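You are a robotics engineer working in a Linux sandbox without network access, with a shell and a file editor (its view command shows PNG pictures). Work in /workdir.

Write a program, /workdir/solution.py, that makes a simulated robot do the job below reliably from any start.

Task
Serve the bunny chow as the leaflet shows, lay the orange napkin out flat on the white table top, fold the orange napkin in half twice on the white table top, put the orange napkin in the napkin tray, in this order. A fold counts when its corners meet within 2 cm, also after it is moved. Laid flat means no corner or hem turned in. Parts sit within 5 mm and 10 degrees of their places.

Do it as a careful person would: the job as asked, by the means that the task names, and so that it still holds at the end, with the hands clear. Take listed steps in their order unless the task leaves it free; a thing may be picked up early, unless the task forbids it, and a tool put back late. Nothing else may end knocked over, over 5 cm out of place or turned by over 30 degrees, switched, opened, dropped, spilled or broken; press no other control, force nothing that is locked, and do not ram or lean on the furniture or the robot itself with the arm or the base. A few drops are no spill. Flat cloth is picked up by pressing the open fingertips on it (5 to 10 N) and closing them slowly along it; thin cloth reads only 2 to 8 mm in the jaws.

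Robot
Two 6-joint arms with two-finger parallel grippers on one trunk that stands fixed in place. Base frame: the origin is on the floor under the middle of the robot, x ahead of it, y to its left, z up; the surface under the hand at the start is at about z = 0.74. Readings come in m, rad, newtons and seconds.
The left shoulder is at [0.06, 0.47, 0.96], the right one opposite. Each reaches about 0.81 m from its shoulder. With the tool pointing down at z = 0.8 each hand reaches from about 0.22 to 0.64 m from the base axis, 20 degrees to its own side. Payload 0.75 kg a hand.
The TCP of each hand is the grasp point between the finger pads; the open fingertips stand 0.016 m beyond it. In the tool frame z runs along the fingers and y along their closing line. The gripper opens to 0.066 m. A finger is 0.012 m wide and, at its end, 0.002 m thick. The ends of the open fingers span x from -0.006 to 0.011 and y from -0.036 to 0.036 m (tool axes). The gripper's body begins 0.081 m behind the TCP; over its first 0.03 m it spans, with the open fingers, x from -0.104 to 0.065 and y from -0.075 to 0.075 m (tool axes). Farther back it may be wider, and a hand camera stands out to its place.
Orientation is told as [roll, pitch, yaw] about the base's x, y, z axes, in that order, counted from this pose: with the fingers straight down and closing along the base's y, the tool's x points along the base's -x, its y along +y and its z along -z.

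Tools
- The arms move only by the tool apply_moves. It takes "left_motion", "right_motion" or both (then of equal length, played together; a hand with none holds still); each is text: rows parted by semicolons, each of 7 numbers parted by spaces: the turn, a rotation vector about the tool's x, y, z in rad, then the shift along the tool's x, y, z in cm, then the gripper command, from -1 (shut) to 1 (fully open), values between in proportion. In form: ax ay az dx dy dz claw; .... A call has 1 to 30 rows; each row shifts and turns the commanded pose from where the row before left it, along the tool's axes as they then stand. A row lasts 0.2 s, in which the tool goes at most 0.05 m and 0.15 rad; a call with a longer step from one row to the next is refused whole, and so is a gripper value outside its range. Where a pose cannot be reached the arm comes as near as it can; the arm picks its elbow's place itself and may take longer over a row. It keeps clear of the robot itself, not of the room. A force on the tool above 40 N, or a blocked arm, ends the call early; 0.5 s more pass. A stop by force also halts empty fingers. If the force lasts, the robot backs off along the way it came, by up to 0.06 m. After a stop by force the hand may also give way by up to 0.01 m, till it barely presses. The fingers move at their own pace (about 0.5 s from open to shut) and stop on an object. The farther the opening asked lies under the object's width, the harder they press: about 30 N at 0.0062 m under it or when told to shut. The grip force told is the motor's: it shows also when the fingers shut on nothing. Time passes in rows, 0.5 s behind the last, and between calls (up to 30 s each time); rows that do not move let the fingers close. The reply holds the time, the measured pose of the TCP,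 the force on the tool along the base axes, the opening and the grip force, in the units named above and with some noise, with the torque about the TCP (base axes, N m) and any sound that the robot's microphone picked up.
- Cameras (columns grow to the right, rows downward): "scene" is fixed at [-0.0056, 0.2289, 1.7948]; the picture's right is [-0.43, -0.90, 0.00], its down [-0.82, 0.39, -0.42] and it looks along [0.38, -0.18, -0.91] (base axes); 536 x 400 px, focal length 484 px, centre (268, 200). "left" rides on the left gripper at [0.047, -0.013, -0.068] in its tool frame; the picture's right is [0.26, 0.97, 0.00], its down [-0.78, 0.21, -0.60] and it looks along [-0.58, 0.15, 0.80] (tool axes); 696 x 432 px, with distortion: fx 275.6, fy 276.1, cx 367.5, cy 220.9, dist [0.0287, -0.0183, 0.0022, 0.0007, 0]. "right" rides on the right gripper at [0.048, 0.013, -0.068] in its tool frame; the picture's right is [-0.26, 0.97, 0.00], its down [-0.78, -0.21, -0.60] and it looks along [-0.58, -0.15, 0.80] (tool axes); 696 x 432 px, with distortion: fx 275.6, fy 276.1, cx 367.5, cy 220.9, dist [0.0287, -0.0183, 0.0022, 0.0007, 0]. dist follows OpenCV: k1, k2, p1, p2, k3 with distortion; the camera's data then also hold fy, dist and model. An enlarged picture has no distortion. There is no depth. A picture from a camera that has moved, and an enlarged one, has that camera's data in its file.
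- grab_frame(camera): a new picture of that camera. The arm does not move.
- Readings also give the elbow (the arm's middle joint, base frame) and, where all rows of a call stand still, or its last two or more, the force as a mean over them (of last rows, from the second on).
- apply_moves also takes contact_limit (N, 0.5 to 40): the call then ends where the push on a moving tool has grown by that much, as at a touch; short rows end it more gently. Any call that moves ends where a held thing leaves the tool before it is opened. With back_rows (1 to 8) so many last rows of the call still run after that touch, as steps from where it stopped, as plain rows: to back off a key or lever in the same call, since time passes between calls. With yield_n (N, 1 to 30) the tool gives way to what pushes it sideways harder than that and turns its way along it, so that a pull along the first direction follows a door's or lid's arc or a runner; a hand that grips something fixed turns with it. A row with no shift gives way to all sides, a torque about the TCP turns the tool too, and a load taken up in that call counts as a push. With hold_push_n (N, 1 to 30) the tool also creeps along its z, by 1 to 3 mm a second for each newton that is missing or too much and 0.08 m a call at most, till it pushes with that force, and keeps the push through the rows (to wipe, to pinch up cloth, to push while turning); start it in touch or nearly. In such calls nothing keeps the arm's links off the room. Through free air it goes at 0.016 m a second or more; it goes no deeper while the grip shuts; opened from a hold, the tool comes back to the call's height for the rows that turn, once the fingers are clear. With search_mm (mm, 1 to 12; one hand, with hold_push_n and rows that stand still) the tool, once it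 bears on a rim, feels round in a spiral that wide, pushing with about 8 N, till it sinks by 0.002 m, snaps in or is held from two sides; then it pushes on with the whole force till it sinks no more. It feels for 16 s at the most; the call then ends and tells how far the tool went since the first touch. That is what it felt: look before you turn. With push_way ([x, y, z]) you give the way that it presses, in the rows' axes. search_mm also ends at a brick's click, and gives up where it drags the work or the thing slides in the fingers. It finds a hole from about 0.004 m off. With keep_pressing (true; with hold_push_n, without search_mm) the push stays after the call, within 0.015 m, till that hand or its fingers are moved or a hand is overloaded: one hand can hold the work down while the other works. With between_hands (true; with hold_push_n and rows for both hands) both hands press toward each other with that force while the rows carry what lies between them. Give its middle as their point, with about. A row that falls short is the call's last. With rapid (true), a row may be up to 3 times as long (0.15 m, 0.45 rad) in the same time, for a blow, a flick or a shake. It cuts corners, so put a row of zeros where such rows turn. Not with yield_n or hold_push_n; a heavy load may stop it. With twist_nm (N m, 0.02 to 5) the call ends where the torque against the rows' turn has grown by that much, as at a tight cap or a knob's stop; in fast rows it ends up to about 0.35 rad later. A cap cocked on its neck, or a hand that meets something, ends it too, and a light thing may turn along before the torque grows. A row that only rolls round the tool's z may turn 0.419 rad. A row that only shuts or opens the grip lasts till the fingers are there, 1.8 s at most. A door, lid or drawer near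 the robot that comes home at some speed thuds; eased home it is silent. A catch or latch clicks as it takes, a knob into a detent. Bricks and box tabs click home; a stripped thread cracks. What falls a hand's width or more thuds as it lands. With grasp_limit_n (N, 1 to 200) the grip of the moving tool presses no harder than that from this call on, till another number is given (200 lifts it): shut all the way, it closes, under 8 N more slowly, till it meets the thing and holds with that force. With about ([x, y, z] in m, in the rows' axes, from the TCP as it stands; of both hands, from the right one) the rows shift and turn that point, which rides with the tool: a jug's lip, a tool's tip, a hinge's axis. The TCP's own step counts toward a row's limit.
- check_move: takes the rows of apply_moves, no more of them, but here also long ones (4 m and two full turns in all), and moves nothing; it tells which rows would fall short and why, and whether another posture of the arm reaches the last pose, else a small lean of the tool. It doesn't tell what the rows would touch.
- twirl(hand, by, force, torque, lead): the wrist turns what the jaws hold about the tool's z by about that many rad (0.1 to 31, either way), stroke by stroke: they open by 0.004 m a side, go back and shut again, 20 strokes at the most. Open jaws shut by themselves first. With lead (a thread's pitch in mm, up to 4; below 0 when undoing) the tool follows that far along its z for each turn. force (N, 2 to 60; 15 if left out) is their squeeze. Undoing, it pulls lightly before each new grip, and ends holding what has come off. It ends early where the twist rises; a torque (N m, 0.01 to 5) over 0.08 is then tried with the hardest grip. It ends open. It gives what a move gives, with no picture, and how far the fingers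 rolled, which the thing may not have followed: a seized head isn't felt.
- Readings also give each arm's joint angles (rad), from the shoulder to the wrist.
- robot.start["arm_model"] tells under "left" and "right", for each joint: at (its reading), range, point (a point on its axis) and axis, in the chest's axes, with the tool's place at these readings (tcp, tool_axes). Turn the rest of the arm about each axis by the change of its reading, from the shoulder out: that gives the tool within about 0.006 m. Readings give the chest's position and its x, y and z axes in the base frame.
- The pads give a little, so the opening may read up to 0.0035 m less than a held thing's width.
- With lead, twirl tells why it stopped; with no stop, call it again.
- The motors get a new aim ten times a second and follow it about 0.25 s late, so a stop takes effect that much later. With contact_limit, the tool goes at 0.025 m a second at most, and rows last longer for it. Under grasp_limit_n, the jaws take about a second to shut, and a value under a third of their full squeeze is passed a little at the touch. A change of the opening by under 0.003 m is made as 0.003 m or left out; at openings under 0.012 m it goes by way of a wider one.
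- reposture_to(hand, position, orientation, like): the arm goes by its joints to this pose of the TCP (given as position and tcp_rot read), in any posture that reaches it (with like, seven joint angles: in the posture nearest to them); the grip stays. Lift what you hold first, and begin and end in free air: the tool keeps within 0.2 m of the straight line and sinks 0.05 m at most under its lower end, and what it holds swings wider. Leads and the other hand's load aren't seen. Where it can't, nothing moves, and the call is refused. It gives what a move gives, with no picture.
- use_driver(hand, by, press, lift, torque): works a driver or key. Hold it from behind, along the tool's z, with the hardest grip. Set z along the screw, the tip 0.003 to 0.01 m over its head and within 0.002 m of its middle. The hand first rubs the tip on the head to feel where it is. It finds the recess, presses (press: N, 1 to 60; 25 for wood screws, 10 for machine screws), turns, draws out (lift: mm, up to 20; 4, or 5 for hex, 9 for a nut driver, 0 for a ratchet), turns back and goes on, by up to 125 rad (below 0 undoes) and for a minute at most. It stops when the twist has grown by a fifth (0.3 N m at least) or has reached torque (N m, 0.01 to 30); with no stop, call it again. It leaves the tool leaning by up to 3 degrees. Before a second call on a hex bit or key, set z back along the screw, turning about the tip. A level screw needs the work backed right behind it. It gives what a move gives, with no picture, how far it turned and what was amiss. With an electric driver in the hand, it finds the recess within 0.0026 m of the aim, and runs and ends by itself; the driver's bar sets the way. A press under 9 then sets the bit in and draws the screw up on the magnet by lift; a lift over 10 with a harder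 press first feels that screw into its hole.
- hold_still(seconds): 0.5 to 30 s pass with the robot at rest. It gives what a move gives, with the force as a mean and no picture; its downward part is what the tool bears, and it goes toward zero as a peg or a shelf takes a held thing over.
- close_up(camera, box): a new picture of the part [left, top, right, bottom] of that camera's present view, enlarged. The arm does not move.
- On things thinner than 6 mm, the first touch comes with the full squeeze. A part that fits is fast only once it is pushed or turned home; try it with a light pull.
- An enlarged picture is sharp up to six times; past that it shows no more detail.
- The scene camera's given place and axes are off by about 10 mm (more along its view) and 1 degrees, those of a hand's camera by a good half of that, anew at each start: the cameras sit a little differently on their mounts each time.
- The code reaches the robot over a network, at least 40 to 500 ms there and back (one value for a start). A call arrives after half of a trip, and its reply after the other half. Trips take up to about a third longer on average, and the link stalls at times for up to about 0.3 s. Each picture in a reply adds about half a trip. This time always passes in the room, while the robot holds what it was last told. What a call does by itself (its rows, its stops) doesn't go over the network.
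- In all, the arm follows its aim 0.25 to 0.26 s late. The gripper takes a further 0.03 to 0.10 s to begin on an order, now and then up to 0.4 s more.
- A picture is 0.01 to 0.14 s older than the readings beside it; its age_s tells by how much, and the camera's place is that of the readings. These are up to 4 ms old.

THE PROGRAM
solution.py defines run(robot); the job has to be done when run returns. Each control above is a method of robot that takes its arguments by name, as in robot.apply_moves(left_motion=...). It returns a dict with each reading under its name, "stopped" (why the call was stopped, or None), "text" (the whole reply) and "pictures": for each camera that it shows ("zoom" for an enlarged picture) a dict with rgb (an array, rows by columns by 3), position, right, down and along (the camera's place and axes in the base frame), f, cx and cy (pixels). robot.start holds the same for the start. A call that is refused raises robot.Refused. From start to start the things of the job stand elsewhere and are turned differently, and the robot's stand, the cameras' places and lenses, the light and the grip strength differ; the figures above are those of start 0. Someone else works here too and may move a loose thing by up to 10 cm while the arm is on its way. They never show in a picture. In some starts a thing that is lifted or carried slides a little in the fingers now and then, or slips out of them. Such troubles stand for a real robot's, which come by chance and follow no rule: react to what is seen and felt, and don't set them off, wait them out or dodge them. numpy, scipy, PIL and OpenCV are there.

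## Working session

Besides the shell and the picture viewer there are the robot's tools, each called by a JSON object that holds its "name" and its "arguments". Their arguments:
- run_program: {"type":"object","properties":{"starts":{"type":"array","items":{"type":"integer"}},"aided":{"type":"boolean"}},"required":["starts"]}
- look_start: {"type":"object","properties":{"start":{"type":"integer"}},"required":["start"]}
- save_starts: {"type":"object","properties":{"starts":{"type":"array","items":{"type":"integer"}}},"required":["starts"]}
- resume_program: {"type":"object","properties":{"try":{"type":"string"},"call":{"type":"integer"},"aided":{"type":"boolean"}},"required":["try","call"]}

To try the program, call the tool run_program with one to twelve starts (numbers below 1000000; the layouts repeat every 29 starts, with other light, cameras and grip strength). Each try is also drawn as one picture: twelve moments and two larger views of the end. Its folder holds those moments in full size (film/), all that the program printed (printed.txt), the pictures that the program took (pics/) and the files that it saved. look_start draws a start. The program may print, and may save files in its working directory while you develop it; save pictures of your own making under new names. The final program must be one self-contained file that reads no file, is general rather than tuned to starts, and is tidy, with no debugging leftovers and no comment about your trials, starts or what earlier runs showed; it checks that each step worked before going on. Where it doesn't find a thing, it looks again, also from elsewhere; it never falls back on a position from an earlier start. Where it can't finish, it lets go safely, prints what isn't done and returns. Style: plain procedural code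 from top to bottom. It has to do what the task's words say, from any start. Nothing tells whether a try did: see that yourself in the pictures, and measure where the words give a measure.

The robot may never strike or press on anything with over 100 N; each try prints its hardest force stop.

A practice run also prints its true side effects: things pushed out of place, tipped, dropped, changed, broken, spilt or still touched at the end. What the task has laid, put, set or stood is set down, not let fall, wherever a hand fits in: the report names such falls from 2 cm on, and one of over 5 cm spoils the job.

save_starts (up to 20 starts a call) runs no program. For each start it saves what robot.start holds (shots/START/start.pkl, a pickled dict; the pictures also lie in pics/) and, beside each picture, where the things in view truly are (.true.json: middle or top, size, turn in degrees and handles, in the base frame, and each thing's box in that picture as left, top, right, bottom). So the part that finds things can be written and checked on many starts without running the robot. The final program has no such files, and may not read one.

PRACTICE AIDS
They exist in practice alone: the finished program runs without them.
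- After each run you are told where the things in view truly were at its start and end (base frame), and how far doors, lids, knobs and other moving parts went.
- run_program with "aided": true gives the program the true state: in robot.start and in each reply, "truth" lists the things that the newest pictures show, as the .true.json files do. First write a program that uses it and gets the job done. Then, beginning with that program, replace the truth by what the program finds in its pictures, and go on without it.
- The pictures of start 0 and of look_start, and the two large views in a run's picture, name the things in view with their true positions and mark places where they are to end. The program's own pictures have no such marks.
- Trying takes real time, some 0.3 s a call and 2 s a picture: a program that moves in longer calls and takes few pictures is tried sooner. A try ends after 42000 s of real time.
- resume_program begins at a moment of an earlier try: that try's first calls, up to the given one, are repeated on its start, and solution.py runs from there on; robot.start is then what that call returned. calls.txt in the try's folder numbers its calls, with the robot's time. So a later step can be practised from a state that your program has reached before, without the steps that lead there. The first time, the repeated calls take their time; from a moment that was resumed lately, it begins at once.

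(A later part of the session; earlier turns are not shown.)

{"name": "run_program", "arguments": {"starts": [101,102,103,104,105,106,107,108,109,111,112,114], "aided": true}}

```text
start 101: the program ran to its end; ended at 1153 s after 645 calls; force stops 0; side effects: none; picture: runs/191_start101/film.png
truly, at the start (base frame, m): serving board middle [0.342, -0.11, 0.748], turned -89.0 degrees; curry-filled loaf middle [0.513, -0.287, 0.77], turned -31.0 degrees; bread plug middle [0.606, -0.083, 0.752], turned 174.0 degrees; sambal spoon middle [0.574, 0.01, 0.746], turned -164.0 degrees; carrot sambal dish middle [0.433, -0.435, 0.756], turned -149.0 degrees; chutney dish middle [0.612, -0.211, 0.756], turned -106.0 degrees; raita dish middle [0.633, -0.367, 0.756], turned -51.0 degrees; orange napkin middle [0.487, 0.172, 0.758], its own corners [[0.466, 0.178, 0.74], [0.434, 0.091, 0.757], [0.5, 0.05, 0.741], [0.572, 0.255, 0.741]], 31% lying open; white table top top [0.556, 0.04, 0.74], turned -90.0 degrees; tray top [0.516, 0.475, 0.745], turned -113.0 degrees
truly, at the end (base frame, m): serving board middle [0.364, -0.277, 0.748], turned -84.0 degrees; curry-filled loaf middle [0.356, -0.215, 0.779], turned 96.0 degrees; bread plug middle [0.356, -0.213, 0.812], turned -84.0 degrees; sambal spoon middle [0.311, -0.322, 0.755], turned -85.0 degrees; carrot sambal dish middle [0.414, -0.283, 0.765], turned -144.0 degrees; chutney dish middle [0.421, -0.347, 0.765], turned -130.0 degrees; raita dish middle [0.364, -0.322, 0.765], turned -46.0 degrees; orange napkin middle [0.365, -0.023, 0.744], its own corners [[0.444, -0.082, 0.742], [0.445, -0.081, 0.741], [0.422, -0.105, 0.744], [0.433, -0.088, 0.743]], 27% lying open; white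 table top top [0.556, 0.04, 0.74], turned -90.0 degrees; tray top [0.516, 0.475, 0.745], turned -113.0 degrees; napkin tray middle [0.516, 0.475, 0.754], turned -113.0 degrees

start 102: the program ran to its end; ended at 850 s after 566 calls; force stops 0; side effects: none; picture: runs/191_start102/film.png
truly, at the start (base frame, m): serving board middle [0.242, -0.133, 0.748], turned -95.0 degrees; curry-filled loaf middle [0.384, -0.33, 0.77], turned 20.0 degrees; bread plug middle [0.472, -0.054, 0.752], turned 124.0 degrees; sambal spoon middle [0.484, -0.127, 0.746], turned -9.0 degrees; carrot sambal dish middle [0.313, 0.066, 0.756], turned -69.0 degrees; raita dish middle [0.248, -0.334, 0.756], turned -85.0 degrees; orange napkin middle [0.367, 0.181, 0.759], its own corners [[0.347, 0.209, 0.74], [0.293, 0.14, 0.757], [0.372, 0.046, 0.741], [0.456, 0.261, 0.741]], 32% lying open; white table top top [0.456, 0.09, 0.74], turned -90.0 degrees; tray top [0.355, 0.514, 0.745], turned -108.0 degrees; napkin tray middle [0.355, 0.514, 0.754], turned -108.0 degrees; leaflet middle [0.669, -0.076, 0.873], turned -89.0 degrees
truly, at the end (base frame, m): serving board middle [0.285, -0.281, 0.748], turned -90.0 degrees; curry-filled loaf middle [0.287, -0.218, 0.779], turned -90.0 degrees; bread plug middle [0.288, -0.218, 0.812], turned -90.0 degrees; sambal spoon middle [0.228, -0.322, 0.755], turned -91.0 degrees; raita dish middle [0.28, -0.325, 0.765], turned -74.0 degrees; orange napkin middle [0.365, -0.043, 0.746], its own corners [[0.42, -0.114, 0.75], [0.436, -0.117, 0.747], [0.393, -0.11, 0.741], [0.397, -0.127, 0.746]], 27% lying open; white table top top [0.456, 0.09, 0.74], turned -90.0 degrees; napkin tray middle [0.355, 0.514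, 0.754], turned -108.0 degrees; leaflet middle [0.669, -0.076, 0.873], turned -89.0 degrees

start 103: the program ran to its end; ended at 1098 s after 618 calls; force stops 0; side effects: none; picture: runs/191_start103/film.png
truly, at the start (base frame, m): serving board middle [0.306, -0.004, 0.748], turned -95.0 degrees; curry-filled loaf middle [0.479, -0.139, 0.77], turned -100.0 degrees; bread plug middle [0.512, -0.319, 0.752], turned 84.0 degrees; sambal spoon middle [0.482, 0.077, 0.746], turned -4.0 degrees; carrot sambal dish middle [0.502, -0.044, 0.756], turned -60.0 degrees; chutney dish middle [0.465, -0.227, 0.756], turned -73.0 degrees; raita dish middle [0.368, -0.362, 0.756], turned -10.0 degrees; orange napkin middle [0.424, 0.262, 0.755], its own corners [[0.404, 0.288, 0.741], [0.349, 0.258, 0.758], [0.358, 0.135, 0.741], [0.538, 0.26, 0.741]], 38% lying open; white table top top [0.506, 0.14, 0.74], turned -90.0 degrees; tray top [0.321, 0.474, 0.745], turned -82.0 degrees; napkin tray middle [0.321, 0.474, 0.754], turned -82.0 degrees; leaflet middle [0.691, -0.014, 0.873], turned -82.0 degrees
truly, at the end (base frame, m): serving board middle [0.296, -0.282, 0.748], turned -92.0 degrees; curry-filled loaf middle [0.3, -0.217, 0.779], turned -92.0 degrees; bread plug middle [0.302, -0.217, 0.812], turned -92.0 degrees; sambal spoon middle [0.238, -0.32, 0.755], turned -91.0 degrees; carrot sambal dish middle [0.345, -0.295, 0.765], turned -47.0 degrees; chutney dish middle [0.344, -0.36, 0.765], turned -166.0 degrees; raita dish middle [0.291, -0.327, 0.765], turned 4.0 degrees; orange napkin middle [0.396, 0.027, 0.742], its own corners [[0.254, 0.18, 0.742], [0.249, -0.116, 0.741], [0.536, -0.122, 0.746], [0.546, 0.165, 0.741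]], 96% lying open; white table top top [0.506, 0.14, 0.74], turned -90.0 degrees; tray top [0.321, 0.474, 0.745], turned -82.0 degrees

start 104: the program ran to its end; ended at 931 s after 568 calls; force stops 0; side effects: none; picture: runs/191_start104/film.png
truly, at the start (base frame, m): serving board middle [0.361, -0.017, 0.748], turned 90.0 degrees; curry-filled loaf middle [0.445, -0.208, 0.77], turned 52.0 degrees; bread plug middle [0.318, -0.29, 0.752], turned -1.0 degrees; sambal spoon middle [0.532, -0.007, 0.746], turned 149.0 degrees; carrot sambal dish middle [0.295, -0.205, 0.756], turned 80.0 degrees; chutney dish middle [0.512, -0.327, 0.756], turned -153.0 degrees; raita dish middle [0.363, -0.391, 0.756], turned -60.0 degrees; orange napkin middle [0.511, 0.235, 0.759], its own corners [[0.482, 0.253, 0.741], [0.525, 0.139, 0.752], [0.536, 0.112, 0.741], [0.575, 0.315, 0.741]], 28% lying open; white table top top [0.556, 0.09, 0.74], turned -90.0 degrees; tray top [0.432, 0.474, 0.745], turned -102.0 degrees; leaflet middle [0.734, -0.087, 0.873], turned -95.0 degrees
truly, at the end (base frame, m): serving board middle [0.365, -0.274, 0.748], turned 91.0 degrees; curry-filled loaf middle [0.365, -0.337, 0.779], turned 91.0 degrees; bread plug middle [0.363, -0.336, 0.812], turned -89.0 degrees; sambal spoon middle [0.418, -0.23, 0.755], turned 94.0 degrees; carrot sambal dish middle [0.314, -0.263, 0.765], turned -115.0 degrees; chutney dish middle [0.313, -0.199, 0.765], turned -165.0 degrees; raita dish middle [0.367, -0.231, 0.765], turned 16.0 degrees; orange napkin middle [0.411, 0.029, 0.748], its own corners [[0.502, -0.012, 0.745], [0.453, 0.092, 0.74], [0.453, -0.084, 0.742], [0.46, -0.074, 0.741]], 35% lying open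; white table top top [0.556, 0.09, 0.74], turned -90.0 degrees; tray top [0.432, 0.474, 0.745], turned -102.0 degrees; napkin tray middle [0.432, 0.474, 0.754], turned -102.0 degrees; leaflet middle [0.734, -0.087, 0.873], turned -95.0 degrees

start 105: the program ran to its end; ended at 1151 s after 732 calls; force stops 0; side effects: none; picture: runs/191_start105/film.png
truly, at the start (base frame, m): serving board middle [0.306, -0.125, 0.748], turned -90.0 degrees; curry-filled loaf middle [0.442, -0.175, 0.77], turned 12.0 degrees; bread plug middle [0.345, -0.348, 0.752], turned 112.0 degrees; sambal spoon middle [0.429, 0.043, 0.746], turned 166.0 degrees; carrot sambal dish middle [0.554, -0.131, 0.756], turned 107.0 degrees; chutney dish middle [0.519, -0.326, 0.756], turned -150.0 degrees; raita dish middle [0.436, -0.08, 0.756], turned -36.0 degrees; orange napkin middle [0.399, 0.205, 0.76], its own corners [[0.387, 0.225, 0.741], [0.353, 0.15, 0.753], [0.387, 0.083, 0.744], [0.484, 0.277, 0.741]], 28% lying open; white table top top [0.506, 0.09, 0.74], turned -90.0 degrees; tray top [0.313, 0.453, 0.745], turned -93.0 degrees; napkin tray middle [0.313, 0.453, 0.754], turned -93.0 degrees; leaflet middle [0.717, -0.097, 0.873], turned -91.0 degrees
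truly, at the end (base frame, m): serving board middle [0.308, -0.276, 0.748], turned -89.0 degrees; curry-filled loaf middle [0.306, -0.212, 0.779], turned -90.0 degrees; bread plug middle [0.307, -0.211, 0.812], turned -90.0 degrees; sambal spoon middle [0.251, -0.318, 0.755], turned -91.0 degrees; carrot sambal dish middle [0.358, -0.287, 0.765], turned 19.0 degrees; chutney dish middle [0.358, -0.352, 0.765], turned 166.0 degrees; raita dish middle [0.304, -0.321, 0.765], turned -8.0 degrees; orange napkin middle [0.373, -0.022, 0.742], its own corners [[0.44, -0.092, 0.746], [0.442, -0.092, 0.741], [0.435, -0.097, 0.741], [0.432, -0.09, 0.757]], 27% lying open; white table top top [0.506, 0.09, 0.74], turned -90.0 degrees; tray top [0.313, 0.453, 0.745], turned -93.0 degrees; napkin tray middle [0.313, 0.453, 0.754], turned -93.0 degrees; leaflet middle [0.717, -0.097, 0.873], turned -91.0 degrees

start 106: the program ran to its end; ended at 1136 s after 595 calls; force stops 0; side effects: none; picture: runs/191_start106/film.png
truly, at the start (base frame, m): serving board middle [0.352, -0.203, 0.748], turned -100.0 degrees; curry-filled loaf middle [0.49, -0.406, 0.77], turned 177.0 degrees; bread plug middle [0.516, 0.005, 0.752], turned -99.0 degrees; sambal spoon middle [0.571, -0.149, 0.746], turned -145.0 degrees; carrot sambal dish middle [0.534, -0.28, 0.756], turned -168.0 degrees; chutney dish middle [0.592, -0.427, 0.756], turned 164.0 degrees; raita dish middle [0.342, -0.377, 0.756], turned 4.0 degrees; orange napkin middle [0.45, 0.182, 0.761], its own corners [[0.433, 0.206, 0.74], [0.396, 0.166, 0.756], [0.453, 0.049, 0.741], [0.541, 0.247, 0.742]], 29% lying open; white table top top [0.556, 0.04, 0.74], turned -90.0 degrees; tray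 top [0.45, 0.402, 0.745], turned -80.0 degrees; napkin tray middle [0.45, 0.402, 0.754], turned -80.0 degrees; leaflet middle [0.753, -0.145, 0.873], turned -93.0 degrees
truly, at the end (base frame, m): serving board middle [0.35, -0.288, 0.748], turned -96.0 degrees; curry-filled loaf middle [0.357, -0.223, 0.779], turned 84.0 degrees; bread plug middle [0.359, -0.224, 0.812], turned 83.0 degrees; sambal spoon middle [0.289, -0.32, 0.755], turned -96.0 degrees; carrot sambal dish middle [0.398, -0.305, 0.765], turned 95.0 degrees; chutney dish middle [0.391, -0.369, 0.765], turned 113.0 degrees; raita dish middle [0.342, -0.332, 0.765], turned 41.0 degrees; orange napkin middle [0.359, -0.026, 0.743], its own corners [[0.432, -0.098, 0.741], [0.433, -0.094, 0.741], [0.411, -0.103, 0.741], [0.419, -0.102, 0.747]], 27% lying open; white table top top [0.556, 0.04, 0.74], turned -90.0 degrees; tray top [0.45, 0.402, 0.745], turned -80.0 degrees; napkin tray middle [0.45, 0.402, 0.754], turned -80.0 degrees

start 107: the program ran to its end; ended at 538 s after 381 calls; force stops 0; side effects: none; picture: runs/191_start107/film.png
truly, at the start (base frame, m): serving board middle [0.346, -0.206, 0.748], turned -93.0 degrees; curry-filled loaf middle [0.407, -0.476, 0.77], turned -152.0 degrees; bread plug middle [0.511, -0.2, 0.752], turned -160.0 degrees; sambal spoon middle [0.499, -0.035, 0.746], turned 99.0 degrees; carrot sambal dish middle [0.504, -0.295, 0.756], turned 165.0 degrees; chutney dish middle [0.453, -0.382, 0.756], turned -164.0 degrees; raita dish middle [0.263, -0.397, 0.756], turned 18.0 degrees; orange napkin middle [0.448, 0.127, 0.756], its own corners [[0.415, 0.139, 0.74], [0.391, 0.061, 0.769], [0.494, 0.002, 0.754],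 [0.508, 0.198, 0.742]], 31% lying open; tray top [0.461, 0.447, 0.745], turned -60.0 degrees; napkin tray middle [0.461, 0.447, 0.754], turned -60.0 degrees
truly, at the end (base frame, m): serving board middle [0.342, -0.282, 0.748], turned -92.0 degrees; curry-filled loaf middle [0.345, -0.219, 0.779], turned 88.0 degrees; bread plug middle [0.344, -0.219, 0.812], turned 88.0 degrees; sambal spoon middle [0.284, -0.323, 0.755], turned -92.0 degrees; carrot sambal dish middle [0.391, -0.296, 0.765], turned 73.0 degrees; chutney dish middle [0.389, -0.36, 0.765], turned 105.0 degrees; raita dish middle [0.336, -0.326, 0.765], turned 1.0 degrees; orange napkin middle [0.424, 0.053, 0.746], its own corners [[0.232, -0.002, 0.748], [0.509, -0.057, 0.741], [0.568, 0.181, 0.744], [0.379, -0.006, 0.741]], 48% lying open; white table top top [0.506, 0.04, 0.74], turned -90.0 degrees; tray top [0.461, 0.447, 0.745], turned -60.0 degrees; napkin tray middle [0.461, 0.447, 0.754], turned -60.0 degrees; leaflet middle [0.707, -0.164, 0.873], turned -89.0 degrees

start 108: the program ran to its end; ended at 847 s after 579 calls; force stops 0; side effects: none; picture: runs/191_start108/film.png
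truly, at the start (base frame, m): serving board middle [0.332, -0.269, 0.748], turned -71.0 degrees; curry-filled loaf middle [0.546, -0.377, 0.77], turned -150.0 degrees; bread plug middle [0.535, -0.235, 0.752], turned -124.0 degrees; sambal spoon middle [0.52, -0.058, 0.746], turned 154.0 degrees; carrot sambal dish middle [0.397, -0.088, 0.756], turned 23.0 degrees; chutney dish middle [0.423, -0.485, 0.756], turned -161.0 degrees; raita dish middle [0.306, -0.469, 0.756], turned 141.0 degrees; orange napkin middle [0.377, 0.126, 0.754], its own corners [[0.34, 0.133, 0.741], [0.32, 0.076, 0.758], [0.402, -0.016, 0.741], [0.445, 0.22, 0.741]], 37% lying open; white table top top [0.506, -0.01, 0.74], turned -90.0 degrees; tray top [0.424, 0.349, 0.745], turned -119.0 degrees; leaflet middle [0.716, -0.195, 0.873], turned -88.0 degrees; napkin tray middle [0.424, 0.349, 0.754], turned -119.0 degrees
truly, at the end (base frame, m): serving board middle [0.344, -0.3, 0.748], turned -70.0 degrees; curry-filled loaf middle [0.324, -0.241, 0.779], turned 110.0 degrees; sambal spoon middle [0.307, -0.357, 0.755], turned -68.0 degrees; carrot sambal dish middle [0.395, -0.294, 0.765], turned -46.0 degrees; chutney dish middle [0.418, -0.353, 0.765], turned 128.0 degrees; raita dish middle [0.355, -0.343, 0.765], turned -153.0 degrees; orange napkin middle [0.357, -0.045, 0.743], its own corners [[0.434, -0.107, 0.744], [0.44, -0.101, 0.741], [0.43, -0.11, 0.741], [0.429, -0.107, 0.754]], 27% lying open; white table top top [0.506, -0.01, 0.74], turned -90.0 degrees; tray top [0.424, 0.349, 0.745], turned -119.0 degrees; napkin tray middle [0.424, 0.349, 0.754], turned -119.0 degrees; leaflet middle [0.716, -0.195, 0.873], turned -88.0 degrees

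start 109: the program ran to its end; ended at 935 s after 521 calls; force stops 0; side effects: none; picture: runs/191_start109/film.png
truly, at the start (base frame, m): serving board middle [0.325, -0.299, 0.748], turned -81.0 degrees; curry-filled loaf middle [0.277, -0.521, 0.77], turned -167.0 degrees; bread plug middle [0.429, -0.491, 0.752], turned 92.0 degrees; sambal spoon middle [0.514, -0.201, 0.746], turned 0.0 degrees; carrot sambal dish middle [0.568, -0.402, 0.756], turned 98.0 degrees; chutney dish middle [0.485, -0.295, 0.756], turned -160.0 degrees; raita dish middle [0.476, -0.378, 0.756], turned -80.0 degrees; orange napkin middle [0.421, 0.041, 0.76], its own corners [[0.404, 0.067, 0.74], [0.37, 0.008, 0.746], [0.425, -0.1, 0.746], [0.503, 0.092, 0.741]], 31% lying open; white table top top [0.506, -0.06, 0.74], turned -90.0 degrees; tray top [0.304, 0.348, 0.745], turned -91.0 degrees; leaflet middle [0.705, -0.26, 0.873], turned -90.0 degrees
truly, at the end (base frame, m): serving board middle [0.327, -0.3, 0.748], turned -80.0 degrees; curry-filled loaf middle [0.317, -0.239, 0.779], turned 100.0 degrees; carrot sambal dish middle [0.378, -0.303, 0.765], turned 63.0 degrees; chutney dish middle [0.389, -0.366, 0.765], turned 119.0 degrees; raita dish middle [0.33, -0.345, 0.765], turned -86.0 degrees; orange napkin middle [0.364, -0.028, 0.743], its own corners [[0.436, -0.102, 0.741], [0.433, -0.099, 0.741], [0.411, -0.109, 0.741], [0.425, -0.106, 0.743]], 27% lying open; white table top top [0.506, -0.06, 0.74], turned -90.0 degrees; tray top [0.304, 0.348, 0.745], turned -91.0 degrees; napkin tray middle [0.304, 0.348, 0.754], turned -91.0 degrees

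start 111: the program ran to its end; ended at 705 s after 491 calls; force stops 0; side effects: none; picture: runs/191_start111/film.png
truly, at the start (base frame, m): serving board middle [0.301, -0.174, 0.748], turned -85.0 degrees; curry-filled loaf middle [0.42, -0.516, 0.77], turned 106.0 degrees; bread plug middle [0.519, -0.351, 0.752], turned -130.0 degrees; sambal spoon middle [0.487, -0.124, 0.746], turned 130.0 degrees; carrot sambal dish middle [0.539, -0.265, 0.756], turned 80.0 degrees; chutney dish middle [0.46, -0.429, 0.756], turned -13.0 degrees; raita dish middle [0.274, -0.422, 0.756], turned 12.0 degrees; orange napkin middle [0.45, 0.039, 0.76], its own corners [[0.435, 0.068, 0.74], [0.382, -0.013, 0.743], [0.426, -0.08, 0.741], [0.549, 0.125, 0.741]], 32% lying open; white table top top [0.506, -0.06, 0.74], turned -90.0 degrees; tray top [0.371, 0.346, 0.745], turned -53.0 degrees; leaflet middle [0.702, -0.267, 0.873], turned -94.0 degrees; napkin tray middle [0.371, 0.346, 0.754], turned -53.0 degrees
truly, at the end (base frame, m): serving board middle [0.31, -0.294, 0.748], turned -84.0 degrees; curry-filled loaf middle [0.303, -0.229, 0.779], turned 96.0 degrees; bread plug middle [0.302, -0.229, 0.812], turned -84.0 degrees; sambal spoon middle [0.257, -0.34, 0.755], turned -84.0 degrees; carrot sambal dish middle [0.36, -0.3, 0.765], turned 40.0 degrees; chutney dish middle [0.367, -0.363, 0.765], turned -97.0 degrees; raita dish middle [0.31, -0.338, 0.765], turned 80.0 degrees; orange napkin middle [0.371, -0.037, 0.744], its own corners [[0.452, -0.097, 0.741], [0.447, -0.098, 0.741], [0.42, -0.124, 0.741], [0.435, -0.101, 0.743]], 26% lying open; white table top top [0.506, -0.06, 0.74], turned -90.0 degrees; tray top [0.371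, 0.346, 0.745], turned -53.0 degrees; napkin tray middle [0.371, 0.346, 0.754], turned -53.0 degrees; leaflet middle [0.702, -0.267, 0.873], turned -94.0 degrees

start 112: the program ran to its end; ended at 802 s after 559 calls; force stops 0; side effects: none; picture: runs/191_start112/film.png
truly, at the start (base frame, m): serving board middle [0.289, -0.176, 0.748], turned -89.0 degrees; curry-filled loaf middle [0.386, -0.354, 0.77], turned 110.0 degrees; bread plug middle [0.429, -0.174, 0.752], turned 156.0 degrees; sambal spoon middle [0.498, -0.069, 0.746], turned 153.0 degrees; carrot sambal dish middle [0.519, -0.353, 0.756], turned 6.0 degrees; chutney dish middle [0.279, -0.461, 0.756], turned 32.0 degrees; raita dish middle [0.317, -0.02, 0.756], turned 10.0 degrees; orange napkin middle [0.382, 0.151, 0.762], its own corners [[0.359, 0.17, 0.74], [0.339, 0.112, 0.751], [0.432, 0.032, 0.741], [0.43, 0.231, 0.741]], 26% lying open; white table top top [0.506, 0.04, 0.74], turned -90.0 degrees; tray top [0.403, 0.452, 0.745], turned -67.0 degrees; napkin tray middle [0.403, 0.452, 0.754], turned -67.0 degrees; leaflet middle [0.704, -0.14, 0.873], turned -85.0 degrees
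truly, at the end (base frame, m): serving board middle [0.287, -0.277, 0.748], turned -89.0 degrees; curry-filled loaf middle [0.287, -0.213, 0.779], turned 91.0 degrees; bread plug middle [0.288, -0.212, 0.812], turned 91.0 degrees; sambal spoon middle [0.253, -0.319, 0.761], turned -123.0 degrees; carrot sambal dish middle [0.337, -0.288, 0.765], turned -83.0 degrees; chutney dish middle [0.34, -0.352, 0.765], turned -58.0 degrees; raita dish middle [0.283, -0.321, 0.765], turned -47.0 degrees; orange napkin middle [0.375, -0.022, 0.742], its own corners [[0.448, -0.091, 0.744], [0.448, -0.089, 0.742], [0.44, -0.091, 0.741], [0.43, -0.09, 0.759]], 26% lying open; white table top top [0.506, 0.04, 0.74], turned -90.0 degrees; tray top [0.403, 0.452, 0.745], turned -67.0 degrees; napkin tray middle [0.403, 0.452, 0.754], turned -67.0 degrees; leaflet middle [0.704, -0.14, 0.873], turned -85.0 degrees
SERVE FAILED spoon

start 114: the program ran to its end; ended at 1005 s after 600 calls; force stops 0; side effects: none; picture: runs/191_start114/film.png
truly, at the start (base frame, m): serving board middle [0.277, -0.242, 0.748], turned -4.0 degrees; curry-filled loaf middle [0.487, -0.217, 0.77], turned 123.0 degrees; bread plug middle [0.509, -0.446, 0.752], turned -103.0 degrees; sambal spoon middle [0.379, -0.064, 0.746], turned -22.0 degrees; carrot sambal dish middle [0.319, -0.546, 0.756], turned 45.0 degrees; chutney dish middle [0.412, -0.399, 0.756], turned 138.0 degrees; raita dish middle [0.326, -0.409, 0.756], turned 163.0 degrees; orange napkin middle [0.408, 0.132, 0.759], its own corners [[0.385, 0.148, 0.74], [0.348, 0.087, 0.767], [0.454, 0.004, 0.741], [0.475, 0.211, 0.741]], 30% lying open; white table top top [0.456, -0.01, 0.74], turned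 -90.0 degrees; tray top [0.362, 0.382, 0.745], turned -80.0 degrees; leaflet middle [0.662, -0.172, 0.873], turned -92.0 degrees
truly, at the end (base frame, m): serving board middle [0.309, -0.24, 0.748], turned -3.0 degrees; curry-filled loaf middle [0.246, -0.236, 0.779], turned 177.0 degrees; bread plug middle [0.247, -0.235, 0.812], turned -3.0 degrees; sambal spoon middle [0.344, -0.298, 0.755], turned -3.0 degrees; carrot sambal dish middle [0.323, -0.192, 0.765], turned 71.0 degrees; chutney dish middle [0.386, -0.194, 0.765], turned 130.0 degrees; raita dish middle [0.352, -0.246, 0.765], turned -35.0 degrees; orange napkin middle [0.398, -0.044, 0.757], its own corners [[0.424, -0.081, 0.742], [0.427, -0.072, 0.74], [0.45, -0.11, 0.742], [0.448, -0.118, 0.742]], 23% lying open; tray top [0.362, 0.382, 0.745], turned -80.0 degrees; napkin tray middle [0.362, 0.382, 0.754], turned -80.0 degrees; leaflet middle [0.662, -0.172, 0.873], turned -92.0 degrees
```

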